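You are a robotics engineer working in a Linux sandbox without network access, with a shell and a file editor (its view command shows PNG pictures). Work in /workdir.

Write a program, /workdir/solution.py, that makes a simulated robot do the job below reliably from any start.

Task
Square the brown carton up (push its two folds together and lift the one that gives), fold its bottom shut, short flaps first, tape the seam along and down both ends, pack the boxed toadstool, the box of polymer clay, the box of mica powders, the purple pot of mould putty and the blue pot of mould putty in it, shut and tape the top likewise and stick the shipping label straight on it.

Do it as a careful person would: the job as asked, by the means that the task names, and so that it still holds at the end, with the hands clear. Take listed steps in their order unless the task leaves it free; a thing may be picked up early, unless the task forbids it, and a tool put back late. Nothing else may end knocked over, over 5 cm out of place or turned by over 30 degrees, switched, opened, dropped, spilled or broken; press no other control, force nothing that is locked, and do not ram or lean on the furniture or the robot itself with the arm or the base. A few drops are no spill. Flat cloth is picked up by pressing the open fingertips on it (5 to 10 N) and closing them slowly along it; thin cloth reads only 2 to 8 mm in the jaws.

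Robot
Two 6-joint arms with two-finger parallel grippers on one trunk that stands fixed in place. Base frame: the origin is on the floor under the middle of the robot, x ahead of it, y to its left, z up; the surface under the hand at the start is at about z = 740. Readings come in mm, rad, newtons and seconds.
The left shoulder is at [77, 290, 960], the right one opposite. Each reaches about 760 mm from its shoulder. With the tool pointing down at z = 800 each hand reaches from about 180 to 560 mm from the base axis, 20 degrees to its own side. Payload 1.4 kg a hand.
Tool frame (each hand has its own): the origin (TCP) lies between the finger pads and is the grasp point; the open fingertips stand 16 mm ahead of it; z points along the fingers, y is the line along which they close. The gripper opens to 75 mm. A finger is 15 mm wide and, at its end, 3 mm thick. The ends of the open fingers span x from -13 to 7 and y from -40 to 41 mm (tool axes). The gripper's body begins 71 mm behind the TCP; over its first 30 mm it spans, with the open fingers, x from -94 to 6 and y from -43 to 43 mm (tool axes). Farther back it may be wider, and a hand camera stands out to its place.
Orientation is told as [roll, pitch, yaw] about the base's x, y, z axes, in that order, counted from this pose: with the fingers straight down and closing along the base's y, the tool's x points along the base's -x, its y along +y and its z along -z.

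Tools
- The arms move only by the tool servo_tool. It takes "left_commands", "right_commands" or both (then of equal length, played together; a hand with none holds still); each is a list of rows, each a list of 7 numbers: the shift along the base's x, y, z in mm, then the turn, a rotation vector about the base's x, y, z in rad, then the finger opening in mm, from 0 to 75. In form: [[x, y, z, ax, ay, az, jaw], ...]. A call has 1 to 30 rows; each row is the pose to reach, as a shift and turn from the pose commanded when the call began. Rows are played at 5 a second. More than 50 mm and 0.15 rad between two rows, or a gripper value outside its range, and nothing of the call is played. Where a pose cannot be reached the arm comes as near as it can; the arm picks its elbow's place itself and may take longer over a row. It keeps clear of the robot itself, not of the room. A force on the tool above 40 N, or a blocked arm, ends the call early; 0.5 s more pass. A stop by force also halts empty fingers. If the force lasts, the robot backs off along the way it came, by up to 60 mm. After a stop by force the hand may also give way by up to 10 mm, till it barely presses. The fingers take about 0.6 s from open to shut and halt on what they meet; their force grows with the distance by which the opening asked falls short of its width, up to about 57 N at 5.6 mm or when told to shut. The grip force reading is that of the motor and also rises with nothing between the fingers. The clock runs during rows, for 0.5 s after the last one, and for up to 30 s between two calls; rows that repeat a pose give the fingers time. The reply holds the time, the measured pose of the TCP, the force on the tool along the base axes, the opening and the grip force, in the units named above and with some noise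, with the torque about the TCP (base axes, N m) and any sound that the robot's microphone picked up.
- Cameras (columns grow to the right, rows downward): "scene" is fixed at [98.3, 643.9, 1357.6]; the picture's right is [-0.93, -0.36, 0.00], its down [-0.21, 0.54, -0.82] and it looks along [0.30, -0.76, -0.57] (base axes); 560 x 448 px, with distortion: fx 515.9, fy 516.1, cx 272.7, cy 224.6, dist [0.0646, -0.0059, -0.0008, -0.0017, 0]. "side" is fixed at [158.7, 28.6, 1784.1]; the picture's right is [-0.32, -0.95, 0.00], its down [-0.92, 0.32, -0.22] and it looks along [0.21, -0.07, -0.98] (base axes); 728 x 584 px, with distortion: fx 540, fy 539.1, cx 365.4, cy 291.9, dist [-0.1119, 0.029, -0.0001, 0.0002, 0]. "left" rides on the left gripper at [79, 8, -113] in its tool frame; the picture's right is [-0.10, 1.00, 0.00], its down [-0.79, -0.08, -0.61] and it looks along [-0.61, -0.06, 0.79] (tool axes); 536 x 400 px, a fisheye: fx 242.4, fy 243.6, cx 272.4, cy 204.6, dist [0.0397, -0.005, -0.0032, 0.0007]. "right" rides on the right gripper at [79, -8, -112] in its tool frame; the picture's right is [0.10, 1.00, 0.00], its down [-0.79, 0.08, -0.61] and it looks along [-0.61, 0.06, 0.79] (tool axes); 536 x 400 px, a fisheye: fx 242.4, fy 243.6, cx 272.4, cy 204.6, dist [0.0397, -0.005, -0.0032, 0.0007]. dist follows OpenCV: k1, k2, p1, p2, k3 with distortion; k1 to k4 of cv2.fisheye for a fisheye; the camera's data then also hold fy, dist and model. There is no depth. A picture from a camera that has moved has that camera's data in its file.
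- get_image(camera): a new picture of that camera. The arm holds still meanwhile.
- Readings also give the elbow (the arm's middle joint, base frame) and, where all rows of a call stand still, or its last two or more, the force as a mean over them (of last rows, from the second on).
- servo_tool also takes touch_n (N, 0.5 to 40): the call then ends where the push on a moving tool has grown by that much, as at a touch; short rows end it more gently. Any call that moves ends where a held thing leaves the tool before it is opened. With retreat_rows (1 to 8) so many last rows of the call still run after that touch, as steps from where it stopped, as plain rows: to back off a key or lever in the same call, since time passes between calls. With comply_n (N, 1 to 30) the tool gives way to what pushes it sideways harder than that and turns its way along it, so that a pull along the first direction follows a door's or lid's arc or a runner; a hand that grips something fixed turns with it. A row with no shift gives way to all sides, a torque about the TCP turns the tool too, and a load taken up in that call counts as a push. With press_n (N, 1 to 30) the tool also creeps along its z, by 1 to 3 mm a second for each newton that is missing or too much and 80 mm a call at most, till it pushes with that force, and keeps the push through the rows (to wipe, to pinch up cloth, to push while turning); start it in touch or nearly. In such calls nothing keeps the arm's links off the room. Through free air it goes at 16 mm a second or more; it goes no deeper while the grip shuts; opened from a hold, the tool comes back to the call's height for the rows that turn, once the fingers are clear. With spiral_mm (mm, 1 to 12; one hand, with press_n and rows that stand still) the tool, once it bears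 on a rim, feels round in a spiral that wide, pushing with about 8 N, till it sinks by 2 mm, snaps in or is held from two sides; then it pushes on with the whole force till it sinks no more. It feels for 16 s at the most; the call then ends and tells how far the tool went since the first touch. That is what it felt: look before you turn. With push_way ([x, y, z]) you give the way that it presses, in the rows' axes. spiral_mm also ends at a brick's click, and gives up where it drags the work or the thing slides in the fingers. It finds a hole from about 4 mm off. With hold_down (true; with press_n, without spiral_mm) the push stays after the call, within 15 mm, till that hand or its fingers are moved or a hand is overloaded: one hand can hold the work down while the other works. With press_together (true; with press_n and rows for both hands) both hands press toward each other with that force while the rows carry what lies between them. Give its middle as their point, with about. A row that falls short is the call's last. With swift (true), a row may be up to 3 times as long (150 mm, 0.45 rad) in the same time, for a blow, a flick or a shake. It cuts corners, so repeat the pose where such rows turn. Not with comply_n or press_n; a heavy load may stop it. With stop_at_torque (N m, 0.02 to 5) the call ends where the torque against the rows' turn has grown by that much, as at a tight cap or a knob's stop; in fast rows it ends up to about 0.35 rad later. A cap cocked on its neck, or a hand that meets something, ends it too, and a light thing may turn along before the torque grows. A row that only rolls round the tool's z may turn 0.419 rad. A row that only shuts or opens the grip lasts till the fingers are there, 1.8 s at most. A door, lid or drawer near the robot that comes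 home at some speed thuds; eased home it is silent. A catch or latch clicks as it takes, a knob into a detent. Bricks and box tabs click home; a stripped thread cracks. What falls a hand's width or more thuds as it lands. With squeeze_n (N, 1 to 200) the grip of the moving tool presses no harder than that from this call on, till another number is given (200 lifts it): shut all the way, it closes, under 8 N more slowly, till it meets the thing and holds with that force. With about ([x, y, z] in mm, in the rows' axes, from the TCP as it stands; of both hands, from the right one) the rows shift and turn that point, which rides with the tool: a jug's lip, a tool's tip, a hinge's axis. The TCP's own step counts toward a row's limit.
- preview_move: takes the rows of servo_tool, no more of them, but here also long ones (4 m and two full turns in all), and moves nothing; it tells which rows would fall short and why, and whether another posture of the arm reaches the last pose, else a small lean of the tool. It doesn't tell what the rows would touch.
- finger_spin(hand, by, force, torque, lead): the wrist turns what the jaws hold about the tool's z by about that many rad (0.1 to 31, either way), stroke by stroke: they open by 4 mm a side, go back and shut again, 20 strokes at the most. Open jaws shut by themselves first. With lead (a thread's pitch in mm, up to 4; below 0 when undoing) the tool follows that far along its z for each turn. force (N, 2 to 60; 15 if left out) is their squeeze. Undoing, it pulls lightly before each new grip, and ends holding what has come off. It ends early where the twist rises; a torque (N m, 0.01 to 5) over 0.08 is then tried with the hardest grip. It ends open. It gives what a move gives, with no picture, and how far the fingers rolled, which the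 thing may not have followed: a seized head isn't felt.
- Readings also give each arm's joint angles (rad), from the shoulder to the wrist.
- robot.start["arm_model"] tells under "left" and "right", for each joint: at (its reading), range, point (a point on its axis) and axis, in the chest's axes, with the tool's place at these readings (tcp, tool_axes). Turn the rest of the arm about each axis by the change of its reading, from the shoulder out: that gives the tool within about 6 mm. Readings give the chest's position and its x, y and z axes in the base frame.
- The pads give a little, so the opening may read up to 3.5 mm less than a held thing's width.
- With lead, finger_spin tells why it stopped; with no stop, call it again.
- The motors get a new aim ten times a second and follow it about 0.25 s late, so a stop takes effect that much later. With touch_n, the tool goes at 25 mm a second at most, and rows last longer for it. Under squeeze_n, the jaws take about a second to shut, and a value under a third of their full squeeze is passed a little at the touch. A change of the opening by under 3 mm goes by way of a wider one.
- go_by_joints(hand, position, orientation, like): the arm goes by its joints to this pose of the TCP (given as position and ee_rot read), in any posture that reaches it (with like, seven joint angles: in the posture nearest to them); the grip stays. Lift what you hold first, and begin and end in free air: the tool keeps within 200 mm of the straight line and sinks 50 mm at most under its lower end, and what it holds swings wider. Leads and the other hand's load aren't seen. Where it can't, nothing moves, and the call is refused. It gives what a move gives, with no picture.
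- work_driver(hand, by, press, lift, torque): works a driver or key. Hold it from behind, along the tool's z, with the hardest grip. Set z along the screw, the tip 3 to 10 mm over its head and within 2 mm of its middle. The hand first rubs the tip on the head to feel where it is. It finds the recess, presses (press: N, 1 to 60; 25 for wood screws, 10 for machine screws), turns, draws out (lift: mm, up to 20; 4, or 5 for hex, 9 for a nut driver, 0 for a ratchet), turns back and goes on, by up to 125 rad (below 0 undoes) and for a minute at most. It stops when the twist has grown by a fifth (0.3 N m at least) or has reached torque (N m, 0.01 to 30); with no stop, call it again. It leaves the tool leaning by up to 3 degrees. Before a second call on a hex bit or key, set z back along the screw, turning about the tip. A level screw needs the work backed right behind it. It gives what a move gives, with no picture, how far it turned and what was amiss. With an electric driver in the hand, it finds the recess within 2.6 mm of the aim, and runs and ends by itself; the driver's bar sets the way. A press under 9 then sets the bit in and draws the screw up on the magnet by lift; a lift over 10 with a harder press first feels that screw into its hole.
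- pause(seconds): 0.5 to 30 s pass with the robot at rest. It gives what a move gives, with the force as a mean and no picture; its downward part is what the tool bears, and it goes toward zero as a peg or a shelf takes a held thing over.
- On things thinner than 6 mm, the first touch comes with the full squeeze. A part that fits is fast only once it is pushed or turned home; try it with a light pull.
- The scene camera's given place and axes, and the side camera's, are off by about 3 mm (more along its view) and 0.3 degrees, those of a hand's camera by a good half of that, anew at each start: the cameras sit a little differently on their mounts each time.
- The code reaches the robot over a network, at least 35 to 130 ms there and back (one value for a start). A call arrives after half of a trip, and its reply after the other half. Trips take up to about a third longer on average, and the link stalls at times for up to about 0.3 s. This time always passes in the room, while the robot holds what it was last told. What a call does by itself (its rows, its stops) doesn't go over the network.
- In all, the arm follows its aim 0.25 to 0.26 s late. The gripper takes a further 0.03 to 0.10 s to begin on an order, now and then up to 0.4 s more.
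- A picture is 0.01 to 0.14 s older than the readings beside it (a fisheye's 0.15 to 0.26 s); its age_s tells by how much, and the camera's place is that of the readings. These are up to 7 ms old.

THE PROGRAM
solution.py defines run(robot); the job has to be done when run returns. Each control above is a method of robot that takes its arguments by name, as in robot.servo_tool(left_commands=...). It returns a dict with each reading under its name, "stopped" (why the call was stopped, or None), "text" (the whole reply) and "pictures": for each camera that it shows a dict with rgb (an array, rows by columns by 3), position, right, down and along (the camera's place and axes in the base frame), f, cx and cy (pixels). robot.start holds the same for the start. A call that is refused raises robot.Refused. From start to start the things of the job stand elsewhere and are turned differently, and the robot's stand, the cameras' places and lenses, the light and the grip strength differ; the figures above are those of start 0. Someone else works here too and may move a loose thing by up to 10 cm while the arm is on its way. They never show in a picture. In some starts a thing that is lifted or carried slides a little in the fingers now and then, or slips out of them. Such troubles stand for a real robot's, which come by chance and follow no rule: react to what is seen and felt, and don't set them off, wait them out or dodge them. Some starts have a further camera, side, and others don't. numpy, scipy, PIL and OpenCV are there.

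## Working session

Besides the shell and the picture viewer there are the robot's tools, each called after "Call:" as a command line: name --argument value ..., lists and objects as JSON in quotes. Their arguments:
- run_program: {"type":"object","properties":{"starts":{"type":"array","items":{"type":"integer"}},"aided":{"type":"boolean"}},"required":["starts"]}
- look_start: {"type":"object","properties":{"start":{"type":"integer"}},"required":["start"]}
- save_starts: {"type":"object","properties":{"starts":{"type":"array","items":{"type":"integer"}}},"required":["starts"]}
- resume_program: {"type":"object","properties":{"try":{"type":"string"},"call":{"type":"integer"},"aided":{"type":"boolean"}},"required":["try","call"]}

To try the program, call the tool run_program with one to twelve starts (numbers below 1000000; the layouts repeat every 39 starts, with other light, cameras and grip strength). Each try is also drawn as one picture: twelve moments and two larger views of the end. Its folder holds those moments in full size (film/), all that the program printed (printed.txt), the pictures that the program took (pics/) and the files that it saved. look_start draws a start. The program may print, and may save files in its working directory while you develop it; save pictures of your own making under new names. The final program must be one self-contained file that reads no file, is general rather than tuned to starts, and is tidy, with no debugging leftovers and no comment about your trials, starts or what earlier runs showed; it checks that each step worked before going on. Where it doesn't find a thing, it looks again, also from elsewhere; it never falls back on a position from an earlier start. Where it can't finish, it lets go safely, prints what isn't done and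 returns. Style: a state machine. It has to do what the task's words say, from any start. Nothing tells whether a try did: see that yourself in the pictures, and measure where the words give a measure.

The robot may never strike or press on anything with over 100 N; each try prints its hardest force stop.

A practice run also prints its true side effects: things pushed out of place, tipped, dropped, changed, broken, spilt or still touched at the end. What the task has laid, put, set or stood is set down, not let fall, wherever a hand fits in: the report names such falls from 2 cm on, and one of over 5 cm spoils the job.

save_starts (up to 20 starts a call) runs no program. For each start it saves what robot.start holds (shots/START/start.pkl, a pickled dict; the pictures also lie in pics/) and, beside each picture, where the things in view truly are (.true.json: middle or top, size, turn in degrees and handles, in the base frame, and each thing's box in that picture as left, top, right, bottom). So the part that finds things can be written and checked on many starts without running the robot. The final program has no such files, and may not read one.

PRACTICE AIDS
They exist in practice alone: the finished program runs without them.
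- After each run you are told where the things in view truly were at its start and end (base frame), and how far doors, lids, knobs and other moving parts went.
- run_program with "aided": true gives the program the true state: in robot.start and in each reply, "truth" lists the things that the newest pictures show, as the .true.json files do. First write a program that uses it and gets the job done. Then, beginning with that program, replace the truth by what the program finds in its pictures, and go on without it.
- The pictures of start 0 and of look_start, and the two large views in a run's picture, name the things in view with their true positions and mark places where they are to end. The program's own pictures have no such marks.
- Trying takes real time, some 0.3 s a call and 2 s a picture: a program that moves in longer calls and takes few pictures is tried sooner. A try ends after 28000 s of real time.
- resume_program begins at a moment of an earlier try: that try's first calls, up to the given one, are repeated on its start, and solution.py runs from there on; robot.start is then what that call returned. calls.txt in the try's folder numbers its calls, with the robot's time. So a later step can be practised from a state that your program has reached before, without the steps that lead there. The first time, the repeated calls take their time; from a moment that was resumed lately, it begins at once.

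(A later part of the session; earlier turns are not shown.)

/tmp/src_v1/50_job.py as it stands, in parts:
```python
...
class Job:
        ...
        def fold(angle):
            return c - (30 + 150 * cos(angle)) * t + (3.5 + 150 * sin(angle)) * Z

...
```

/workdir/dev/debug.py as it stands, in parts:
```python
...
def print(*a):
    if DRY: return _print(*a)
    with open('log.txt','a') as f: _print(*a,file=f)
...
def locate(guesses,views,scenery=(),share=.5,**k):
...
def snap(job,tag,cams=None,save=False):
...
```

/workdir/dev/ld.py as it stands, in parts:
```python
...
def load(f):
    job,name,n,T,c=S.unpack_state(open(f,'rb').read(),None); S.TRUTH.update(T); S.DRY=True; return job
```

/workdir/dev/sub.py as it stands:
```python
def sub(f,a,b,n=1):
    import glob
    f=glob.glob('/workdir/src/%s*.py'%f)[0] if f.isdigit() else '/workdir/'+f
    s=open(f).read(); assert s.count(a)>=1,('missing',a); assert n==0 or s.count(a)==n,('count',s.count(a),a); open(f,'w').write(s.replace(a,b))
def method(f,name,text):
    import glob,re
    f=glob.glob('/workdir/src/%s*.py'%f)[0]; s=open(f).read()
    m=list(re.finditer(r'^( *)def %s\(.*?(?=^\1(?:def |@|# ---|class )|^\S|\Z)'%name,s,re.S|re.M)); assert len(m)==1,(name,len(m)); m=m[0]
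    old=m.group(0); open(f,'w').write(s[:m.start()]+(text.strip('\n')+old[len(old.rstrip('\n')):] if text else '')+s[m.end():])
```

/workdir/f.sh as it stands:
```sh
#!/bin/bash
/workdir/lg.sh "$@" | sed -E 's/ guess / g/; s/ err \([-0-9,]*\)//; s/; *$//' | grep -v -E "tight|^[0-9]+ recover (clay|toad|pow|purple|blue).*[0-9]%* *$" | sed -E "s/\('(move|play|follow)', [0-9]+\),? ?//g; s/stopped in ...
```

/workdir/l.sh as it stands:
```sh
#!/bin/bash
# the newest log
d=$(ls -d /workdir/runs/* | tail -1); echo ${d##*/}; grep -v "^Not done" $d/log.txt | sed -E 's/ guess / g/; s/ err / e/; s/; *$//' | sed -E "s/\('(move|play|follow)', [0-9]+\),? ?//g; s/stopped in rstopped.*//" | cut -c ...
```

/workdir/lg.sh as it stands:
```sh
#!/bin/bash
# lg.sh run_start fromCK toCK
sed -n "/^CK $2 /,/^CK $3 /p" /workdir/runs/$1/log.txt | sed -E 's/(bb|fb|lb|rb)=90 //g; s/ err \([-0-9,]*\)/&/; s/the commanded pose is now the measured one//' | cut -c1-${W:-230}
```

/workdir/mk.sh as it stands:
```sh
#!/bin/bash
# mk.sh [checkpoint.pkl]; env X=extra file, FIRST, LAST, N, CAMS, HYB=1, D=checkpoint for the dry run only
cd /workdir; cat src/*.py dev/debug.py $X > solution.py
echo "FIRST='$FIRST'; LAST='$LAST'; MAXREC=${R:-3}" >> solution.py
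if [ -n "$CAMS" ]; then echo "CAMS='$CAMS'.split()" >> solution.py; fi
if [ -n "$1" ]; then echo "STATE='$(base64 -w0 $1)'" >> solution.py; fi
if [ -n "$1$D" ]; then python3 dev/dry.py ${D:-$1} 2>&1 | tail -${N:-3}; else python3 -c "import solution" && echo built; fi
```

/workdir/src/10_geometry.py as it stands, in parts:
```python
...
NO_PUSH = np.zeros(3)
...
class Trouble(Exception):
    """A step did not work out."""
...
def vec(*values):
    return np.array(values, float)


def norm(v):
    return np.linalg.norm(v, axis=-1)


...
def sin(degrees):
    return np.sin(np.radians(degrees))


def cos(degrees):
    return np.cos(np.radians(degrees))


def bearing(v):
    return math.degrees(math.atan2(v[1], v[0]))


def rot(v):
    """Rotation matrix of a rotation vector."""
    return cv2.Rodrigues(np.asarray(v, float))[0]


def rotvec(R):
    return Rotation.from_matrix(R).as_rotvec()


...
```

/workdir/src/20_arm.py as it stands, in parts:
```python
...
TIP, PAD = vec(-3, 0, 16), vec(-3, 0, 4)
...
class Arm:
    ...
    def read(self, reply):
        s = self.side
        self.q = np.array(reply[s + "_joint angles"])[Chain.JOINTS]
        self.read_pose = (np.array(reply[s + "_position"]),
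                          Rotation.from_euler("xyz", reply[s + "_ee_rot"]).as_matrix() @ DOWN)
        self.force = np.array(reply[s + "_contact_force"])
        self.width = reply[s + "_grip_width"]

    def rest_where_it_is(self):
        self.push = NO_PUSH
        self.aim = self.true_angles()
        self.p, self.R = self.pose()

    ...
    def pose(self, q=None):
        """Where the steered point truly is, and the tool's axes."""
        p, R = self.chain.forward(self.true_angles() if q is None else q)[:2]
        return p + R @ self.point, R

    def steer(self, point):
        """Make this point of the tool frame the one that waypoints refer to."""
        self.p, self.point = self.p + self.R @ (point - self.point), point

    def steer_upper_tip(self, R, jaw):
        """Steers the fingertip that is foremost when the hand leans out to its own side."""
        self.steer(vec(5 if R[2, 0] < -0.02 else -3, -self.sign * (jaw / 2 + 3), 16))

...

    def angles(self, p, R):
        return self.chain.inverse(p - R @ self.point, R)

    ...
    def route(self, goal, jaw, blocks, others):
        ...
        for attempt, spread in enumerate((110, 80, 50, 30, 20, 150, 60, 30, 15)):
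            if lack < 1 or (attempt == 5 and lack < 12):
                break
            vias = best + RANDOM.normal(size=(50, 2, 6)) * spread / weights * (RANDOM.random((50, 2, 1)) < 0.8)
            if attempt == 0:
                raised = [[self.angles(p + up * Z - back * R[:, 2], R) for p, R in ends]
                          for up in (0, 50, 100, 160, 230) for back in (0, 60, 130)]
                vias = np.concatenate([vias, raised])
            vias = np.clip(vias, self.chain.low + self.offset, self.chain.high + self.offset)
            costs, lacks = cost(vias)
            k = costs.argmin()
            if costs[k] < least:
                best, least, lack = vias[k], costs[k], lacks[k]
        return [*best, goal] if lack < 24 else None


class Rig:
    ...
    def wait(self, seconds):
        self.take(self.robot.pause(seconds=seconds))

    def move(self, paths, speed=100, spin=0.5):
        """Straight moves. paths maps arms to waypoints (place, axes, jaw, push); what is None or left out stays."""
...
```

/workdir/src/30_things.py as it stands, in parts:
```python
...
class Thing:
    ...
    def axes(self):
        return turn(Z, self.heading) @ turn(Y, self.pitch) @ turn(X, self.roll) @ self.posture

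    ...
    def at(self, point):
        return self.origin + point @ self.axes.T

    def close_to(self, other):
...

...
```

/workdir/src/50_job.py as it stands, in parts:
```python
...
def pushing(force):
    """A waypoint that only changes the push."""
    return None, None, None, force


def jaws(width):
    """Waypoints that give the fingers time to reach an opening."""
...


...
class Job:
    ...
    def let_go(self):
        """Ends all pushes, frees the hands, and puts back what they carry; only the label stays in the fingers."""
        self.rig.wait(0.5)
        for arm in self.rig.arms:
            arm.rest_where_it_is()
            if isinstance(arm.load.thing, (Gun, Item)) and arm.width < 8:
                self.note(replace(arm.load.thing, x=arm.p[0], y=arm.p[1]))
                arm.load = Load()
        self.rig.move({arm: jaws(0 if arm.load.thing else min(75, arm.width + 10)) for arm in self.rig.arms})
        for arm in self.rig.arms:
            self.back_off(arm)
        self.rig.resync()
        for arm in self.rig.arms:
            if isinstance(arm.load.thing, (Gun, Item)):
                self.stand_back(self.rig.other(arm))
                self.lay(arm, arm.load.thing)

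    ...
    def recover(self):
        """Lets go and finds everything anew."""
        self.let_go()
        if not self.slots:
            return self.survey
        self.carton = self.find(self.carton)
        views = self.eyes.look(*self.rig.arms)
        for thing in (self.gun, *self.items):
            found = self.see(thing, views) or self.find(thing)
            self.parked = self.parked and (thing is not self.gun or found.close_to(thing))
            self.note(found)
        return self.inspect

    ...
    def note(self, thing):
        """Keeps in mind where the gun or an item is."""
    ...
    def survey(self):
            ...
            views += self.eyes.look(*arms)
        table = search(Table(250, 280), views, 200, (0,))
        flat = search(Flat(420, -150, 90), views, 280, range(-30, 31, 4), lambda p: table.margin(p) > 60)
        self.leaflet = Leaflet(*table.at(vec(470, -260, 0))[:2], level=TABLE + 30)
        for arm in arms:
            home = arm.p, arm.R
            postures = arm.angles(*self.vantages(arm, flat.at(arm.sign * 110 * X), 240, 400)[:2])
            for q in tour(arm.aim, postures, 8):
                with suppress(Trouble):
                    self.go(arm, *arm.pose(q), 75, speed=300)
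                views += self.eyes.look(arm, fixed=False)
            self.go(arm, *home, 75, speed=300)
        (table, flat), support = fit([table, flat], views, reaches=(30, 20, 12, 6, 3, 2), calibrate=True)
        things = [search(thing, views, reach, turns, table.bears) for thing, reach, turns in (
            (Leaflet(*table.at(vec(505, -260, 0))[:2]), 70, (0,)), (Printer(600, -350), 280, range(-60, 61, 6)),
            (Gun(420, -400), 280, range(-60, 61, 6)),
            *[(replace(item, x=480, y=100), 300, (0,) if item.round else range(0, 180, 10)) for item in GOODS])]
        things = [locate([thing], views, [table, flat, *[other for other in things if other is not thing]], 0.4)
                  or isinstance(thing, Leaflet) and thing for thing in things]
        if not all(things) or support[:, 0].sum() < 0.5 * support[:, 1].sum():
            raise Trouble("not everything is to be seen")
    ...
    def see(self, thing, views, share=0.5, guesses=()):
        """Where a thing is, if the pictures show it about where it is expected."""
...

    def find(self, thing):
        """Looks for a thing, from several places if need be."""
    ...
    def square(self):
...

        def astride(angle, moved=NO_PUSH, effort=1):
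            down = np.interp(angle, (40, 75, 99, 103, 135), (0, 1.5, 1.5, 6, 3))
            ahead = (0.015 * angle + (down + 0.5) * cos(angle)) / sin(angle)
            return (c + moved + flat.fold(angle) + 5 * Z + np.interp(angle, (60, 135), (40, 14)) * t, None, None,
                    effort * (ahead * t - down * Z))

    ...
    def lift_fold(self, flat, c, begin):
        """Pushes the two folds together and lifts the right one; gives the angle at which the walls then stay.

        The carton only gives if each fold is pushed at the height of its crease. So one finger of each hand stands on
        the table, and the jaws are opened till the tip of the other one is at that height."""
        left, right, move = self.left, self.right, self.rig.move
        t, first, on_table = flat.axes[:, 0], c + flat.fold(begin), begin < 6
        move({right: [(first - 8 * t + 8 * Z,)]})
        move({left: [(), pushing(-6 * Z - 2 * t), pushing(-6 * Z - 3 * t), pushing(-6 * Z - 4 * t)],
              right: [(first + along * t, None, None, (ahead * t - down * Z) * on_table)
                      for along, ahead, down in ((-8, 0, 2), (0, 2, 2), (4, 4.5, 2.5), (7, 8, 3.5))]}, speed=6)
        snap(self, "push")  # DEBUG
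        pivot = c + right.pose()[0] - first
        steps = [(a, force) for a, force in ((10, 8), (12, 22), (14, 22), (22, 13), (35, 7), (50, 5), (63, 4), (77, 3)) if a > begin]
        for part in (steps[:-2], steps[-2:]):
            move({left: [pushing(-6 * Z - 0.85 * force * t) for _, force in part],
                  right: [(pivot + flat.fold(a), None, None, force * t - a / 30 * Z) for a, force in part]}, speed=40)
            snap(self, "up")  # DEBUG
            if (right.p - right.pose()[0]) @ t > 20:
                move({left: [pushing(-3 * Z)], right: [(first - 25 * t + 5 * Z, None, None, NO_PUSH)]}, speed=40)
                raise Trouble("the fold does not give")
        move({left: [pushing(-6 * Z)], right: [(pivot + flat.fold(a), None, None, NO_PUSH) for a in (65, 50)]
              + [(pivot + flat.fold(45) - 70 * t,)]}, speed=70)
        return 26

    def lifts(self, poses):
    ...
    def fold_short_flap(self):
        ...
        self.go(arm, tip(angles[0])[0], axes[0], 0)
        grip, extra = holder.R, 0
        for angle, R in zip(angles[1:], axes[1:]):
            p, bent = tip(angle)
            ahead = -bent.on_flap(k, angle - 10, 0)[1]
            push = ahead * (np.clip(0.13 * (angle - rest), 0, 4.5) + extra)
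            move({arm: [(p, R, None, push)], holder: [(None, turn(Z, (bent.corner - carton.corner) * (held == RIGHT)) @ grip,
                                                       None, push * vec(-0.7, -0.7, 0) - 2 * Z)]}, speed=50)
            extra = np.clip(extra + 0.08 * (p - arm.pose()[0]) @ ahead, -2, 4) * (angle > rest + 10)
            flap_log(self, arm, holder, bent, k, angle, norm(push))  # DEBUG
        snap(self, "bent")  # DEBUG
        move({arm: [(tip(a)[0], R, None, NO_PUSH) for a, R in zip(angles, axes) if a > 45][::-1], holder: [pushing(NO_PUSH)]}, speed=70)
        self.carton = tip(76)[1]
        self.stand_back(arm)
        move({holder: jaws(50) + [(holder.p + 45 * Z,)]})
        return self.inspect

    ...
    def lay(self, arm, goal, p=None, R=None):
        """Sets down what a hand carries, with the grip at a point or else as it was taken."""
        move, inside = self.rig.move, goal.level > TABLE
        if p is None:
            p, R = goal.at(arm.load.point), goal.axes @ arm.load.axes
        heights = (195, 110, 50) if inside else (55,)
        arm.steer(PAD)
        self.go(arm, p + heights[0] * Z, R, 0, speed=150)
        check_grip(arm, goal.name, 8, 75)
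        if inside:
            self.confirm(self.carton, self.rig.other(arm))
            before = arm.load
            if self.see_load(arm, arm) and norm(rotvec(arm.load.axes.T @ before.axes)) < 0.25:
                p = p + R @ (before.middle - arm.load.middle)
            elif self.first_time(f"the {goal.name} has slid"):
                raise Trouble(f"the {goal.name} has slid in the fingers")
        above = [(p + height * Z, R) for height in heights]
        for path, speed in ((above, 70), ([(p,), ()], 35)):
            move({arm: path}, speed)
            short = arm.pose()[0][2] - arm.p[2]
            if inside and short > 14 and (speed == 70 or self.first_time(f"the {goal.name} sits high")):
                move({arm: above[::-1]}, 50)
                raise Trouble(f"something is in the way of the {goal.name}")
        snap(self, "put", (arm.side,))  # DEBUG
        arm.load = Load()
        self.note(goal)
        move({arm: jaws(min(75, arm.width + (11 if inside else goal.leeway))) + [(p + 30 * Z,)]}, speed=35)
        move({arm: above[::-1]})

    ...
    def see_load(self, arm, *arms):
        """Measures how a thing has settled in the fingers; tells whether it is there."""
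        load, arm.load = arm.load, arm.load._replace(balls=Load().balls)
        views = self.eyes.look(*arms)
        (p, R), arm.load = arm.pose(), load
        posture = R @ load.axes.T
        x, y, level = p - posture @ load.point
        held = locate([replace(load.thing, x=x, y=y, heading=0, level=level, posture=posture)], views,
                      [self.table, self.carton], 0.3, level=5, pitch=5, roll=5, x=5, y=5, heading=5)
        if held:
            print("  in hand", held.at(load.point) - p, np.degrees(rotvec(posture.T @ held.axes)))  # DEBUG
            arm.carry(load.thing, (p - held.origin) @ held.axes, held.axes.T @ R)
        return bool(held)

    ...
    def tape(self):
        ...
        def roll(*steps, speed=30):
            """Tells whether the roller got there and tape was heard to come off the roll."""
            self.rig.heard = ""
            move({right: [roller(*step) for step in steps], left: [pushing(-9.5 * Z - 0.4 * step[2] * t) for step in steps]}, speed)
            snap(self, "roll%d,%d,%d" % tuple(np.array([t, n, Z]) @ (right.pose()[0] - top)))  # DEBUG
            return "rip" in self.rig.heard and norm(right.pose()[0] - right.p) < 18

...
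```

```bash
cd /workdir && W=260 ./l.sh
```

```text
077_start0
17 confirm carton r90(384,-153,125)c69[0,0,-9,0] g(1,1,1,0,-2,0,1,0) e(1,0,1,0,-2,0,-1,0) 261/322/0% 
18 bent bb=-9 lb=153 lw=88 (325,-200,866|127,90) l(-4,4,-7)w0 r(2,-4,-3)w2 -9:-10/61/0.0+5:7/64/0.9+19:21/62/2.8+34:35/64/4.4+48:48/67/4.3+63:60/69/4.3+77:73/71/4.6+92:88/69/4.9+106:111/60/5.2+121:124/57/4.8+136:144/57/4.6
19 find carton r90(383,-157,126)c88[80,0,-8,0] g(2,5,0,2,-4,0,0,0) e(2,-1,0,2,2,0,0,0) 267/310/0% 
CK 196 fold_short_flap t=313
20 confirm carton r90(383,-157,126)c88[80,0,-8,0] g(2,-1,0,2,2,0,0,0) e(2,1,0,1,0,-2,0,-2) 233/310/0% 
21 bent bb=-8 lb=80 lw=87 rb=138 (326,-197,866|128,90) l(1,2,-1)w2 r(-6,-1,-2)w0 -7:-8/62/0.0+6:5/62/0.9+21:21/61/2.7+35:39/62/4.5+49:49/62/4.2+64:68/62/4.3+78:84/63/4.0+92:98/61/3.5+107:106/59/3.0+121:122/59/3.1+136:135/59/3.0
22 find carton r90(384,-155,127)c87[80,73,-8,-1] g(0,-3,-1,2,2,3,0,1) e(1,-1,0,2,0,-1,0,1) 263/331/0% 
CK 225 fold_long_flaps t=353
23 confirm carton r90(384,-155,127)c87[80,73,-8,-1] g(1,-1,0,2,0,-1,0,1) e(2,-3,0,1,2,1,0,1) 166/190/0% 
24 pressed bb=-8 lb=101 lw=87 rb=101 (325,-198,866|128,90) l(2,0,-1)w75 r(-2,0,-1)w75 
  tight fold_long_flaps 1665 left -0.13
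25 far bb=60 lb=87 lw=88 rb=89 (325,-198,867|128,90) l(-2,-1,0)w2 r(0,-1,0)w75 
26 near bb=80 fb=90 lb=90 lw=88 rb=90 (324,-200,866|127,90) l(-2,-2,-1)w3 r(4,-2,-2)w0 
27 find carton r90(383,-156,126)c88[88,88,39,52] g(2,0,1,1,0,0,7,1) e(0,-1,0,2,2,0,1,0) 262/319/0% 
CK 252 press_long_flaps t=406
28 confirm carton r90(383,-156,126)c88[88,88,39,52] g(0,-1,0,2,2,0,1,0) e(2,-1,0,-1,2,0,-1,0) 84/119/0% 
29 confirm carton r90(381,-158,126)c88[90,90,88,90] g(3,1,0,2,0,0,2,0) e(1,0,0,1,0,0,0,0) 94/115/0% 
CK 264 tape t=424
```

```bash
cd /workdir && sed -n '/def square/,/return self.inspect/p' old/src_v6/50_job.py | tail -34; grep -h -E "^[0-9]+ (up|astride|raised|shifted|left|over) " runs/075_start{0,1,2,4,5,7,9,10}/log.txt | sed -E 's/^[0-9]+ //; s/(bb|bt|fb|ft|lb|lt|rb|rt)=[-0-9]+ //g' | cut -c1-90 | grep -E "astride|raised|over|shifted"
```

```text
        c = max((flat.origin + aside * n for aside in (0, -18, 18, -35, 35)), key=lambda c: min(
            0.4, *[arm.rate(c + strokes[arm], choices[arm][:, None], 0, self.room()).max() for arm in strokes]))
        for arm, height in zip(strokes, CREASE_HEIGHTS[(self.visits["square"] - 1) % len(CREASE_HEIGHTS)]):
            R = self.choose(arm, c + strokes[arm], choices[arm], 0, liking=(leans[:, 0] - leans[:, 1]) / 100)
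            jaw = max(0, height / abs(R[2, 1]) - 6)
            arm.steer(vec(5 if R[2, 0] < -0.02 else -3, -arm.sign * (jaw / 2 + 3), 16))
            self.go(arm, c + strokes[arm][0] + 50 * Z, R, jaw)
        c = c + self.confirm(carton, left, right).flattened().origin - flat.origin
        first = c + fold(begin)
        move({left: [(c + stop + 8 * Z,)], right: [(first - 8 * t + 8 * Z,)]})
        move({left: [(c + stop - 2 * Z, None, None, -6 * Z), pushing(-6 * Z - 4 * t)],
              right: [(first - 8 * t, None, None, -3.5 * Z * (begin < 6)),
                      (first + 7 * t, None, None, (8 * t - 3.5 * Z) * (begin < 6))]}, speed=15)
        snap(self, "push")  # DEBUG
        pivot = c + right.pose()[0] - first
        steps = [(a, force if begin < 10 else min(force, 7))
                 for a, force in ((10, 8), (12, 22), (14, 22), (22, 13), (35, 7), (50, 5), (63, 4), (77, 3), (90, 3)) if a > begin]
        for part in filter(None, (steps[:-3], steps[-3:])):
            move({left: [pushing(-6 * Z - 0.85 * force * t) for _, force in part],
                  right: [(pivot + fold(a), None, None, force * t - a / 30 * Z) for a, force in part]}, speed=40)
            snap(self, "up")  # DEBUG
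            if (right.p - right.pose()[0]) @ t > 20:
                move({left: [pushing(-3 * Z)], right: [(first - 25 * t + 5 * Z, None, None, NO_PUSH)]}, speed=40)
                raise Trouble("the fold does not give")
        move({left: [(c + stop + 15 * Z, None, None, -2 * t), (c + stop + shift + 15 * Z, None, None, -5 * t), pushing(NO_PUSH)],
              right: [(), (right.p + shift,)]}, speed=40)
        move({left: [(left.p + 20 * t + 50 * Z,), (left.p + 130 * t + 150 * Z,)]})
        pivot = pivot + shift
        move({right: [(pivot + fold(a), None, None, 2 * t - 3 * Z) for a in range(99, 136, 9)]}, speed=60)
        snap(self, "over")  # DEBUG
        move({right: [(pivot + fold(a), None, None, NO_PUSH) for a in range(120, 79, -10)]
              + [(pivot + fold(80) + 40 * Z - 20 * t,)]}, speed=80)
        self.carton = replace(flat, x=flat.x + shift[0], y=flat.y + shift[1]).opened(80)
        return self.inspect
astride lw=25 (301,-103,742|95,0) l(0,2,1)w5 r(0,0,0)w36 
raised lw=72 (302,-104,744|95,1) l(-1,2,1)w4 r(1,-6,-3)w37 
shifted lw=108 (370,-146,753|95,6) l(-3,-3,10)w4 r(-4,-2,1)w36 MOVED toadstool 7+MOVED put
over lw=135 (370,-146,742|94,0) l(1,-1,-2)w5 r(-2,-2,-1)w36 
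astride lw=24 (506,46,742|90,0) l(-2,3,1)w0 r(-1,1,0)w36 
raised lw=69 (507,45,745|90,2) l(-3,2,1)w0 r(2,-7,1)w38 MOVED powders 4
shifted lw=91 (510,13,743|90,1) l(0,10,-10)w0 r(2,-7,4)w37 MOVED powders 5
over lw=130 (509,14,742|90,0) l(-1,0,-1)w0 r(3,6,8)w37 
astride lw=25 (450,-84,742|98,0) l(-5,3,2)w0 r(0,1,0)w36 
raised lw=70 (452,-84,743|99,1) l(-5,1,2)w0 r(1,-4,-4)w37 
shifted lw=93 (458,-122,743|98,1) l(-4,7,-10)w0 r(0,-6,2)w37 
over lw=130 (458,-122,742|98,0) l(0,0,-3)w0 r(-1,6,6)w36 
astride lw=24 (400,-55,742|82,0) l(-2,-1,2)w1 r(-1,0,1)w36 
raised lw=74 (400,-56,742|82,0) l(-4,-3,2)w0 r(-2,-4,-2)w37 
shifted lw=94 (396,-89,743|82,1) l(-1,6,-8)w1 r(-1,-5,3)w37 MOVED powders 5
over lw=132 (396,-93,742|82,0) l(-2,0,-2)w2 r(3,7,5)w36 
astride lw=24 (441,-22,742|101,0) l(-6,3,1)w0 r(0,0,1)w36 
raised lw=53 (444,-21,753|103,6) l(-6,2,1)w0 r(8,-18,0)w39 
shifted lw=62 (455,-42,752|105,5) l(-8,20,-10)w0 r(23,-33,7)w41 MOVED toadstool 4
astride lw=23 (355,-11,742|90,0) l(-3,-2,2)w4 r(0,0,-1)w36 
raised lw=73 (356,-12,743|90,0) l(-4,-3,2)w3 r(3,-6,-1)w39 
shifted lw=93 (357,-39,744|90,1) l(-4,12,-7)w4 r(3,-5,3)w37 MOVED powders 11
over lw=132 (357,-42,742|90,0) l(0,-1,1)w4 r(3,5,7)w37 
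astride lw=24 (382,-37,742|92,0) l(-5,4,1)w0 r(-1,1,1)w36 
raised lw=71 (383,-38,743|93,0) l(-6,4,1)w0 r(0,-2,-3)w37 
shifted lw=93 (386,-78,743|93,1) l(-5,7,-9)w0 r(3,-4,3)w37 
over lw=130 (385,-82,742|93,0) l(0,0,-1)w0 r(2,7,7)w36 
astride lw=19 (456,-61,742|90,0) l(2,-5,1)w4 r(1,-5,2)w36 
raised lw=77 (456,-61,742|90,0) l(1,-5,1)w3 r(3,-7,16)w36 
shifted lw=87 (459,-76,742|89,0) l(3,22,2)w4 r(3,-7,19)w36 MOVED toadstool 4
over lw=120 (458,-58,742|88,0) l(-2,-1,-2)w4 r(4,14,22)w36 
astride lw=59 (459,-56,742|88,0) l(-5,2,2)w3 r(0,0,2)w36 
raised lw=71 (459,-51,742|87,0) l(-5,1,2)w3 r(0,0,-3)w38 
shifted lw=102 (458,-102,744|88,2) l(-6,1,-5)w3 r(1,0,1)w37 
over lw=135 (457,-105,742|88,0) l(0,-1,-1)w3 r(1,-1,0)w37 
```

```bash
cd /workdir && cat > /tmp/e.py <<'EOF'
import sys; sys.path.insert(0,'dev')
from sub import *
s=open('src/50_job.py').read()
a=s.index("        def astride(angle, moved=NO_PUSH, effort=1):"); b=s.index("        self.carton = replace(flat, x=flat.x + shift[0]")
s=s[:a]+'''        def astride(angle, moved=NO_PUSH, down=None, extra=0.0):
            p = c + moved + flat.fold(angle) + 5 * Z + np.interp(angle, (60, 135), (40, 14)) * t
            if down is None:
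                return p, None, None, NO_PUSH
            return p, None, None, ((0.015 * angle + (down + 0.5) * cos(angle)) / sin(angle) + extra) * t - down * Z

        first, extra = astride(corner - 2, -12 * t)[0], 0.0
        right.steer_upper_tip(right.R, 36)
        move({right: [(first + 45 * Z, None, 36), (first,)]}, speed=60)
        snap(self, "astride")  # DEBUG
        for angle in np.linspace(corner, 75, 6):
            step = astride(angle, NO_PUSH, np.interp(angle, (18, 50), (0.5, 3.5)), extra)
            move({left: [pushing(-6 * Z - 0.7 * (step[3] @ t) * t)], right: [step]}, speed=50)
            extra = np.clip(extra + 0.08 * (right.lag() @ t - 2), 0, 4)
        snap(self, "raised%d" % (10 * extra))  # DEBUG
        leaning = rot((math.asin(-left.R[:, 2] @ t) - math.radians(42)) * n) @ left.R
        stop = c + stop + 10 * Z
        move({left: [(stop, None, None, -2.5 * t), (stop - 50 * t,), (stop + shift,), (None, leaning)],
              right: [astride(78, NO_PUSH, 2), astride(78, -50 * t, 2),
                      *[astride(a, shift, down, 0.5) for a, down in ((80, 2), (90, 2), (99, 2), (104, 6))]]}, speed=40)
        snap(self, "shifted")  # DEBUG
        if right.lag() @ t > 22:
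            raise Trouble("the walls do not come upright")
        move({left: [(left.p + 22 * t + 15 * Z, None, None, NO_PUSH), (left.p + 45 * t + 60 * Z,), (left.p + 130 * t + 130 * Z,)]})
        move({right: [astride(a, shift, 4.5) for a in range(112, 141, 7)]}, speed=60)
        snap(self, "over")  # DEBUG
        move({right: [astride(a, shift) for a in range(125, 84, -10)] + [astride(72, shift + 45 * Z)]}, speed=60)
'''+s[b:]
open('src/50_job.py','w').write(s)
sub('50','        return 26\n','        return 18\n')
sub('50','gives the angle at which the walls then stay','gives the least angle at which the walls then stay')
sub('50','(right.p - right.pose()[0]) @ t > 20','right.lag() @ t > 20')
sub('50','0.08 * (p - arm.pose()[0]) @ ahead','0.08 * arm.lag() @ ahead')
sub('50','short = arm.pose()[0][2] - arm.p[2]\n            if inside and short > 14','if inside and arm.lag()[2] < -14')
sub('50','norm(right.pose()[0] - right.p) < 18','norm(right.lag()) < 18')
sub('20','''    def steer(self, point):''','''    def lag(self):
        return self.p - self.pose()[0]

    def steer(self, point):''')
EOF
python3 /tmp/e.py; R=1 LAST=tape N=3 ./mk.sh runs/075_start5/ck_101.pkl | cut -c1-100
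```

```text
CK 191 tape t=201
Not done: shutting and taping the bottom, packing the box of polymer clay, packing the boxed toadsto
time 201 cpu 7
```

Call:
resume_program --try "075_start5" --call 101 --aided true

```text
start 5: the program ran to its end; ended at 460 s after 198 calls; force stops 0; side effects: pk carton back bottom is still touched; pk carton front bottom is still touched; picture: runs/078_start5/film.png
truly, at the start (base frame, mm): brown carton middle [444.0, -36.0, 742.0], turned -78.0 degrees; boxed toadstool middle [385.0, 163.0, 761.0], turned 111.0 degrees; brown carton inside top [400.0, -45.0, 818.0], turned -78.0 degrees; box of polymer clay middle [360.0, 264.0, 757.0], turned 131.0 degrees; box of mica powders middle [536.0, 164.0, 756.0], turned -78.0 degrees; pot of mould putty middle [513.0, 282.0, 761.0], turned 98.0 degrees; pot of mould putty middle [272.0, 195.0, 761.0], turned 169.0 degrees; shipping label middle [664.0, -318.0, 815.0], turned -96.0 degrees; brown carton front bottom flap middle [357.0, -54.0, 742.0], turned to 0.0 degrees (shut 90.0, open 0.0); brown carton left bottom flap middle [355.0, -24.0, 748.0], turned to 0.0 degrees (shut 90.0, open 0.0); brown carton back bottom flap middle [387.0, -201.0, 751.0], turned to 0.0 degrees (shut 90.0, open 0.0); brown carton left wall middle [438.0, -7.0, 748.0], turned to 2.0 degrees (shut 90.0, open 0.0); brown carton back wall middle [474.0, -183.0, 751.0], turned to 178.0 degrees (shut 90.0, open 0.0); brown carton right wall middle [480.0, -213.0, 744.0], turned to 2.0 degrees (shut 90.0, open 0.0); brown carton left top flap middle [521.0, 10.0, 748.0], turned to 0.0 degrees (shut 90.0, open 0.0); brown carton front top flap middle [531.0, -18.0, 742.0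], turned to 0.0 degrees (shut 90.0, open 0.0)
truly, at the end (base frame, mm): brown carton middle [372.0, -159.0, 866.0], turned -43.0 degrees; boxed toadstool middle [382.0, 168.0, 761.0], turned 111.0 degrees; brown carton inside top [424.0, -103.0, 911.0], turned -43.0 degrees; box of polymer clay middle [360.0, 264.0, 757.0], turned 131.0 degrees; box of mica powders middle [536.0, 164.0, 756.0], turned -78.0 degrees; pot of mould putty middle [513.0, 282.0, 761.0], turned 98.0 degrees; pot of mould putty middle [272.0, 195.0, 761.0], turned 169.0 degrees; shipping label middle [664.0, -318.0, 815.0], turned -96.0 degrees; brown carton back bottom flap middle [454.0, -78.0, 917.0], turned to 89.8 degrees (shut 90.0, open 0.0); brown carton left bottom flap middle [375.0, -59.0, 913.0], turned to 90.0 degrees (shut 90.0, open 0.0); brown carton front bottom flap middle [398.0, -132.0, 917.0], turned to 90.3 degrees (shut 90.0, open 0.0); brown carton right bottom flap middle [477.0, -151.0, 913.0], turned to 90.0 degrees (shut 90.0, open 0.0); brown carton back wall middle [480.0, -51.0, 866.0], turned to 91.8 degrees (shut 90.0, open 0.0); brown carton left wall middle [348.0, -32.0, 866.0], turned to 88.2 degrees (shut 90.0, open 0.0); brown carton right wall middle [504.0, -178.0, 866.0], turned to 88.2 degrees (shut 90.0, open 0.0); brown carton left top flap middle [348.0, -32.0, 781.0], turned to 0.0 degrees (shut 90.0, open 0.0)
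truly, parts that move: brown carton front bottom flap turns from 90 (shut) to 0 (open) degrees: 0 at the start, -3 to 90.3 on the way, 90.3 at the end; brown carton left bottom flap turns from 90 (shut) to 0 (open) degrees: 0 at the start, 0 to 147.8 on the way, 90 at the end; brown carton back bottom flap turns from 90 (shut) to 0 (open) degrees: 0 at the start, -24.2 to 89.8 on the way, 89.8 at the end; brown carton left wall turns from 90 (shut) to 0 (open) degrees: 2 at the start, 2 to 135 on the way, 88.2 at the end; brown carton back wall turns from 90 (shut) to 0 (open) degrees: 178 at the start, 45 to 178 on the way, 91.8 at the end; brown carton right wall turns from 90 (shut) to 0 (open) degrees: 2 at the start, 2 to 135 on the way, 88.2 at the end; brown carton left top flap turns from 90 (shut) to 0 (open) degrees: 0 at the start, 0 to 0 on the way, 0 at the end; brown carton front top flap turns from 90 (shut) to 0 (open) degrees: 0 at the start, 0 to 1.2 on the way, 1.1 at the end
```

```bash
cd /workdir && W=240 ./l.sh | grep -v confirm; ./f.sh 075_start4 248 273 | head -8;  W=400 ./f.sh 075_start9 486 510 | tail -4
```

```text
078_start5
5 push  (442,-21,742|101,0) l(-7,1,1)w0 r(-2,9,1)w8 
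6 up lw=52 (442,-21,742|101,0) l(-7,1,1)w0 r(1,3,2)w9 
7 up lw=80 (443,-22,743|101,1) l(-7,2,1)w0 r(2,3,2)w9 
8 astride lw=17 (441,-21,742|101,0) l(-6,2,1)w0 r(1,0,1)w36 
9 raised13 lw=63 (443,-22,744|102,1) l(-6,2,1)w0 r(5,-14,-8)w40 
10 shifted lw=91 (452,-53,743|102,1) l(-7,11,-10)w0 r(5,-6,4)w37 MOVED toadstool 4
11 over lw=135 (454,-64,742|102,0) l(-1,1,-2)w0 r(4,-4,9)w36 
square: stopped in row 3 (right hand): the held thing left the tool; the commanded pose is now the measured one
TROUBLE [('square', 1534), ] 
12 trouble lw=135 (454,-72,742|101,0) l(-1,1,-2)w0 r(0,0,0)w36 
CK 137 recover t=219
13 find carton (461,-112,99) g(-2,3,2,0) eNONE 127/385/26% 
14 find carton r0(449,-38,99)c90[0,0,0,0] g(11,-71,2,0) e(0,1,1,0,0,0,-4,0) 127/385/26% 115/267/7% 81/261/5% 194/329/5% 261/319/0% 
15 find carton r0(449,-38,99)c90[0,0,0,0] g(0,1,1,0,0,0,-4,0) e(-1,1,1,1,0,0,0,0) 280/346/0% 
16 recover gun (457,-462,33) g(0,0,0,0) e- 137/172/0% 
17 recover clay (364,265,130) g(-2,0,1,0) eNONE 43/67/9% 
18 find clay (364,265,130) g(-2,0,1,0) e(-1,-2,1,0) 88/118/4% 
19 recover toadstool (385,169,110) g(2,-6,0,0) e(-1,-1,0,0) 30/46/0% 
20 recover powders (539,164,-78) g(-1,0,0,0) e(-1,0,0,0) 73/96/0% 
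21 recover purple (517,282,0) g(-1,0,1,0) e(-2,1,1,0) 58/91/0% 
22 recover blue (275,197,-1) g(-2,-2,1,0) e(-2,-2,1,0) 45/67/0% 
23 find carton r0(449,-38,99)c90[0,0,0,0] g(-1,1,1,1,0,0,0,0) e(-1,1,1,1,0,0,0,0) 284/354/0% 
CK 179 stand_up t=269
25 carried bb=-9 lw=84 (364,-142,868|134,90) l(-2,2,-6)w2 r(-1,-1,0)w75 
26 find carton r90(427,-96,133)c83[0,0,-9,0] g(3,-4,-1,8,0,0,9,0) e(1,0,0,1,-2,0,1,0) 295/360/0% 
CK 199 fold_short_flap t=302
28 bent bb=-9 lb=148 lw=87 (373,-156,866|135,90) l(0,-3,-7)w0 r(4,-5,-1)w2 -9:-14/52/0.0+5:4/54/0.9+19:19/56/2.8+34:37/57/4.5+48:53/58/4.3+63:68/59/4.0+77:78/60/3.7+92:92/61/3.7+106:111/60/3.7+121:125/63/3.3+136:139/62/2.9
29 find carton r90(429,-102,134)c88[78,0,-9,-2] g(0,6,-1,2,-2,0,1,2) e(1,0,0,2,0,0,-1,0) 281/362/1% 
CK 228 fold_short_flap t=340
31 bent bb=-9 fb=-3 lb=78 lw=87 rb=143 (375,-152,866|137,90) l(-2,2,-8)w2 r(-3,-1,-3)w0 -7:-11/60/0.0+6:3/60/0.9+21:17/61/2.7+35:44/61/4.8+49:49/62/4.1+64:63/62/4.2+78:83/63/4.4+92:97/62/3.9+107:109/59/3.6+121:118/56/3.4+136:137/59/3.7
32 find carton r90(429,-101,135)c88[78,77,-9,-1] g(2,-2,-1,2,0,-1,-1,-1) e(1,1,0,2,0,-3,-1,-1) 240/336/0% 
CK 260 fold_long_flaps t=391
34 pressed bb=-9 lb=102 lw=88 rb=102 (373,-155,866|136,90) l(-4,0,-7)w75 r(-1,-1,-2)w75 
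  tight fold_long_flaps 1673 left -0.14
35 far bb=60 lb=103 lw=87 rb=103 (372,-157,867|137,90) l(-1,2,-4)w3 r(0,-1,-2)w75 
36 near bb=82 fb=90 lb=90 lw=88 rb=90 (373,-160,866|137,90) l(-1,2,-4)w2 r(1,-5,0)w0 
37 find carton r90(427,-102,136)c88[88,88,40,52] g(2,1,-1,1,0,0,6,1) e(2,-1,0,2,0,0,2,-2) 255/315/0% 
CK 289 press_long_flaps t=448
CK 299 tape t=459
CK 248 recover t=424
30 find carton r90(435,-138,137)c89[88,88,53,53] g(-13,15,-2,3,2,2,37,37) 193/242/0% 
31 recover gun - g- err NONE 36/140/20% 
recover: a pose is out of reach
TROUBLE [('recover', 1267), ('find', 1424), ('stand_back', 1359), ('go', 1336), ] left hand ouleft hand out of reachapproached as far as the arm can: row 14 (row 14: the arm is stretched; sh
32 trouble bb=53 fb=53 lb=88 lw=89 rb=88 (383,-194,866|137,90) l(0,0,0)w75 r(0,-4,0)w75 
CK 273 recover t=458
inspect: a pose is out of reach
TROUBLE [('inspect', 1445), ('find', 1424), ('stand_back', 1359), ('go', 1336), ] left hand ou reachapproached as far as the arm can: row 6 (row 6: joint 4 at its end (1 is at the shoulder); short by 16.0 mm and 0.122 rad)
71 trouble bt=-6 ft=-9 lt=-12 lw=91 rt=-11 (490,-57,792|129,90) l(0,0,0)w75 r(-2,1,-3)w75 
CK 510 recover t=862
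```

```bash
cd /workdir && sed -n '/^class Chain/,/^class Block/p' src/10_geometry.py | head -75; cat dev/g1.py; grep -n "^50[5-9]\|^51[0]" runs/075_start9/calls.txt | cut -c1-200
```

```text
class Chain:
    """Kinematics of one arm: a turning base, three pitch joints, a wrist yaw and a roll. Takes arrays of poses."""
    JOINTS = [0, 1, 3, 4, 5, 6]
    SHOULDER, UPPER, FORE, LINK = 20.0, 264.0, vec(245, 0, 60), 74.0
    WRIST = vec(-44, 0, -166.3)
    AHEAD = np.array([[0.0, 0, 1], [0, 1, 0], [-1, 0, 0]])

    def __init__(self, start, side):
        model = start["arm_model"][side]
        self.sign = 1 if side == "left" else -1
        self.base = vec(*model["point"][0][:2], model["point"][1][2]) + start["chest position"]
        low, high = np.array(model["range"])[self.JOINTS].T
        self.low = low + vec(0.1, -0.6 - low[1], 0.36, 0.07, 0.1, 0.12)
        self.high = high - vec(0.1, 0.1, 0.1, 0.07, 0.1, 0.12)
        self.tilt = LEVEL

    def moved(self, error):
        """The same arm on a base that is shifted (three values) and tilted (two)."""
        chain = copy(self)
        chain.base, chain.tilt = self.base + error[:3], rot((*error[3:], 0))
        return chain

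    def forward(self, q):
        """The TCP, the tool's axes, and a point and the axis of each joint."""
        s = self.sign
        q = np.moveaxis(q, -1, 0)
        plane = self.tilt @ about(2, -s * q[0])
        link = plane @ about(1, q[1] + q[2] + q[3] - math.pi / 2)
        hand = link @ about(2, s * (q[4] - math.pi / 2))
        R = hand @ about(0, -s * q[5]) @ self.AHEAD
        shoulder = self.base + self.SHOULDER * plane[..., 0]
        elbow = shoulder + self.UPPER * (plane @ about(1, q[1]))[..., 2]
        pitch = elbow + plane @ about(1, q[1] + q[2] - math.pi / 2) @ self.FORE
        wrist = pitch + self.LINK * link[..., 0]
        points = np.broadcast_arrays(self.base, shoulder, elbow, pitch, wrist, wrist)
        axes = np.broadcast_arrays(-s * Z, *[plane[..., 1]] * 3, s * link[..., 2], -s * hand[..., 0])
        return wrist - R @ self.WRIST, R, np.stack(points, -2), np.stack(axes, -2)

    def inverse(self, p, R):
        """Joint angles for a pose of the TCP, whatever their limits; the elbow's goes below zero out of reach."""
        s = self.sign
        x, y, z = np.moveaxis((p + R @ self.WRIST - self.base) @ self.tilt, -1, 0)
        heading = np.arctan2(y, x)
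        M = about(2, -heading) @ self.tilt.T @ R @ self.AHEAD.T
        pitch = np.arctan2(-M[..., 2, 0], M[..., 0, 0])
        out = np.hypot(x, y) - self.SHOULDER - self.LINK * np.cos(pitch)
        up = z + self.LINK * np.sin(pitch)
        fore, crank = norm(self.FORE), math.atan2(self.FORE[2], self.FORE[0])
        c = (out * out + up * up - self.UPPER ** 2 - fore ** 2) / (2 * self.UPPER * fore)
        bend = np.arccos(np.clip(c, -1, 1)) - 2 * np.maximum(c - 1, 0)
        lift = np.arctan2(out, up) - np.arctan2(fore * np.sin(bend), self.UPPER + fore * np.cos(bend))
        return np.stack([-s * heading, lift, bend + crank, pitch - lift - bend - crank + math.pi / 2,
                         math.pi / 2 + s * np.arcsin(np.clip(M[..., 1, 0], -1, 1)),
                         -s * np.arctan2(-M[..., 1, 2], M[..., 1, 1])], -1)

    def slack(self, q):
        """The least distance (rad) of any joint from its limits."""
        return np.minimum(q - self.low, self.high - q).min(-1)


class Block:
import os; os.environ['OMP_NUM_THREADS']=os.environ['OPENBLAS_NUM_THREADS']='1'
import sys; sys.path.insert(0,'/workdir')
import solution as S
from solution import *
S.DRY=True
def ck(f): return unpack_state(open(f,'rb').read())[0]
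def name(a,i):
    hb=a.hand_balls(a.width); return hb[i].round().tolist() if i<len(hb) else 'limb%d'%(i-len(hb))
if __name__=='__main__':
  for f in sys.argv[1:]:
    j=ck(f); print(f,show(j.carton))
    for which in ('true','aim'):
        (c1,r1),(c2,r2)=[a.balls(a.true_angles() if which=='true' else a.aim) for a in j.rig.arms]
        d=norm(c1[:,None]-c2)-r1[:,None]-r2
        for k in np.argsort(d.ravel())[:3]:
            i,k=np.unravel_index(k,d.shape); print('  ',which,'%.0f'%d[i,k],name(j.left,i),name(j.right,k),c2[k])
        g=gaps(c2,r2,TRUNK[:3]); print('   trunk',g.min(),name(j.right,g.argmin()),'slack',j.right.slack(j.right.aim), np.degrees(j.right.true_angles()-j.right.aim), np.degrees(j.right.aim))
505:505 855.4 s get_image
506:506 859.2 s servo_tool
507:507 860.9 s servo_tool
508:508 862.0 s pause
509:509 862.8 s go_by_joints
510:510 862.8 s get_image
```

```bash
cd /workdir && cat > /tmp/e.py <<'EOF'
import sys; sys.path.insert(0,'dev')
from sub import *
sub('50','''            p = c + moved + flat.fold(angle) + 5 * Z + np.interp(angle, (60, 135), (40, 14)) * t
            if down is None:
                return p, None, None, NO_PUSH
            return p, None, None, ((0.015 * angle + (down + 0.5) * cos(angle)) / sin(angle) + extra) * t - down * Z
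''','''            p = c + moved + flat.fold(angle) + 5 * Z + np.interp(angle, (18, 70, 135), (40, 42, 17)) * t
            if down is None:
                return p, None, 49, NO_PUSH
            ahead = (0.015 * angle + (down + 0.5) * cos(angle)) / sin(angle) + extra
            return p, None, np.interp(angle, (18, 75), (36, 44)), ahead * t - down * Z
''')
sub('50','''        move({right: [astride(a, shift) for a in range(125''','''        move({right: jaws(49) + [astride(a, shift) for a in range(125''')
sub('20','''            vias = np.clip(vias, self.chain.low + self.offset, self.chain.high + self.offset)''',
'''            vias = np.clip(vias, self.chain.low + self.offset + vec(0, 0, 0.25, 0.1, 0.2, 0.1), self.chain.high + self.offset - 0.15)''')
sub('50','''                self.note(replace(arm.load.thing, x=arm.p[0], y=arm.p[1]))
''','''                held = arm.held()
                self.note(replace(arm.load.thing, x=held.x, y=held.y, heading=bearing(held.axes[:, 0])))
''')
sub('50','''        (p, R), arm.load = arm.pose(), load
        posture = R @ load.axes.T
        x, y, level = p - posture @ load.point
        held = locate([replace(load.thing, x=x, y=y, heading=0, level=level, posture=posture)], views,
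                      [self.table, self.carton], 0.3, level=5, pitch=5, roll=5, x=5, y=5, heading=5)
        if held:
            print("  in hand", held.at(load.point) - p, np.degrees(rotvec(posture.T @ held.axes)))  # DEBUG
''','''        (p, R), arm.load = arm.pose(), load
        held = locate([arm.held()], views, [self.table, self.carton], 0.3, level=5, pitch=5, roll=5, x=5, y=5, heading=5)
        if held:
            print("  in hand", held.at(load.point) - p, np.degrees(rotvec(arm.held().axes.T @ held.axes)))  # DEBUG
''')
sub('20','''    def angles(self, p, R):''','''    def held(self):
        """The thing in the hand, as it hangs there."""
        p, R = self.pose()
        posture = R @ self.load.axes.T
        x, y, level = p - posture @ self.load.point
        return replace(self.load.thing, x=x, y=y, heading=0, level=level, posture=posture)

    def angles(self, p, R):''')
sub('50','''        for arm in self.rig.arms:
            arm.rest_where_it_is()
            if isinstance''','''        for arm in self.rig.arms:
            arm.steer(PAD)
            arm.rest_where_it_is()
            if isinstance''')
EOF
python3 /tmp/e.py; sed -n '/^class Thing/,/^class Table/p' src/30_things.py; sed -n '/^class Gun/,$p' src/30_things.py
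```

```text
class Thing:
    """Something of known shape. PARTS lists its solids: kind, colour, middle, size and orientation in its own frame."""
    x: float = 0.0
    y: float = 0.0
    heading: float = 0.0
    level: float = TABLE
    pitch: float = 0.0
    roll: float = 0.0
    posture: np.ndarray = field(default_factory=LEVEL.copy)
    PARTS = ()
    name, squeeze = "", FULL_SQUEEZE

    @cached_property
    def axes(self):
        return turn(Z, self.heading) @ turn(Y, self.pitch) @ turn(X, self.roll) @ self.posture

    @property
    def origin(self):
        return vec(self.x, self.y, self.level)

    middle = origin

    def at(self, point):
        return self.origin + point @ self.axes.T

    def close_to(self, other):
        return norm(self.origin - other.origin) < 12 and cos(self.heading - other.heading) > cos(8)

    def riding(self, before, after):
        """Where it is when what it stands in has moved."""
        angle = after.heading - before.heading
        x, y, _ = after.origin + turn(Z, angle) @ (self.origin - before.origin)
        return replace(self, x=x, y=y, heading=self.heading + angle)

    def solids(self, parts):
        axes = self.axes
        return [kind(colour, self.at(middle), size, axes @ own) for kind, colour, middle, size, own in parts]

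    def looks(self):
        """The solids by which it is recognised."""
        return self.solids(self.PARTS)

    def blocks(self):
        """The solids that the arms keep clear of."""
        return self.looks()

    def bulk(self):
        """The solids by which it is searched for."""
        return self.looks()

    def postures(self):
        """The ways in which it may lie after a mishap, each with the turns to be tried."""
        return [(self, range(0, 360, 8))]


class Table(Thing):
class Gun(Thing):
    """The tape gun on its side. Its frame has the origin under the roll's middle, x along the handle toward the nose."""
    PARTS = [(Drum, ORANGE, (0, 0, 28.7), (108, 108, 48.5), LEVEL), (Drum, RED, (0, 0, 28.7), (75.7, 75.7, 51), LEVEL),
             (Block, RED, (-124, -27, 28), (128, 20.5, 29), LEVEL)]
    GRIP, ROLLER = vec(-92, -27, 26.7), vec(105, -60, 28)
    name, width, leeway, mass, balance = "tape gun", 22, 43, 0.45, vec(-19, -12, 29)
    balls = np.array([(105, -60, 29, 27), (65, -40, 29, 27), (0, 0, 29, 58), (-130, -27, 29, 20), (-178, -27, 29, 20)], float)

    def blocks(self):
        return self.solids(self.PARTS[::2] + [(Block, DARK, (75, -44, 29), (92, 26, 58), turn(Z, -28))])


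@dataclass(eq=False)
class Item(Thing):
    """A thing to be packed."""
    name: str = ""
    colour: int = RED
    size: tuple = ()
    squeeze: float = FULL_SQUEEZE
    leeway, mass, balance = 24, 0.1, 20 * Z

    @property
    def width(self):
        return self.size[1]

    @property
    def balls(self):
        return np.array([(0, 0, self.size[2] - 15, self.size[0] / 2)])

    @property
    def round(self):
        return self.size[0] == self.size[1]

    @property
    def top(self):
        return vec(self.x, self.y, self.level + self.size[2])

    def looks(self):
        middle = self.at(self.size[2] / 2 * Z)
        if self.colour in (BLUE, PURPLE):
            return [Drum(self.colour, middle, sorted(self.size)[::-1], self.axes @ turn(X, 0 if self.round else 90))]
        return [Block(self.colour, middle, self.size, self.axes)]

    def postures(self):
        low, wide, long = sorted(self.size)
        poses = [replace(self, size=size) for size in dict.fromkeys(((long, wide, low), (long, low, wide), (wide, low, long)))]
        return [(pose, (0,) if pose.round else range(0, 180, 10)) for pose in poses]


GOODS = [Item(name="box of polymer clay", colour=GREEN, size=(62, 54, 34)),
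         Item(name="boxed toadstool", colour=RED, size=(72, 52, 42), squeeze=20),
         Item(name="box of mica powders", colour=YELLOW, size=(76, 36, 32)),
         Item(name="purple pot of mould putty", colour=PURPLE, size=(54, 54, 42)),
         Item(name="blue pot of mould putty", colour=BLUE, size=(54, 54, 42))]
```

```bash
cd /workdir && cat > /tmp/e.py <<'EOF'
import sys; sys.path.insert(0,'dev')
from sub import *
sub('50','''            found = self.see(thing, views) or self.find(thing)
            self.parked = self.parked and (thing is not self.gun or found.close_to(thing))
            self.note(found)
''','''            with suppress(Trouble):
                found = self.see(thing, views) or self.find(thing)
                self.parked = self.parked and (thing is not self.gun or found.close_to(thing))
                self.note(found)
''')
sub('50','''        snap(self, "over")  # DEBUG
''','''        self.rig.wait(1.5)
        snap(self, "over")  # DEBUG
''')
EOF
python3 /tmp/e.py; R=5 D=syn/3.pkl N=2 ./mk.sh
```

```text
                                                 ~~~~^^^^^^^^^
FileNotFoundError: [Errno 2] No such file or directory: '/workdir/syn/3.pkl'
```

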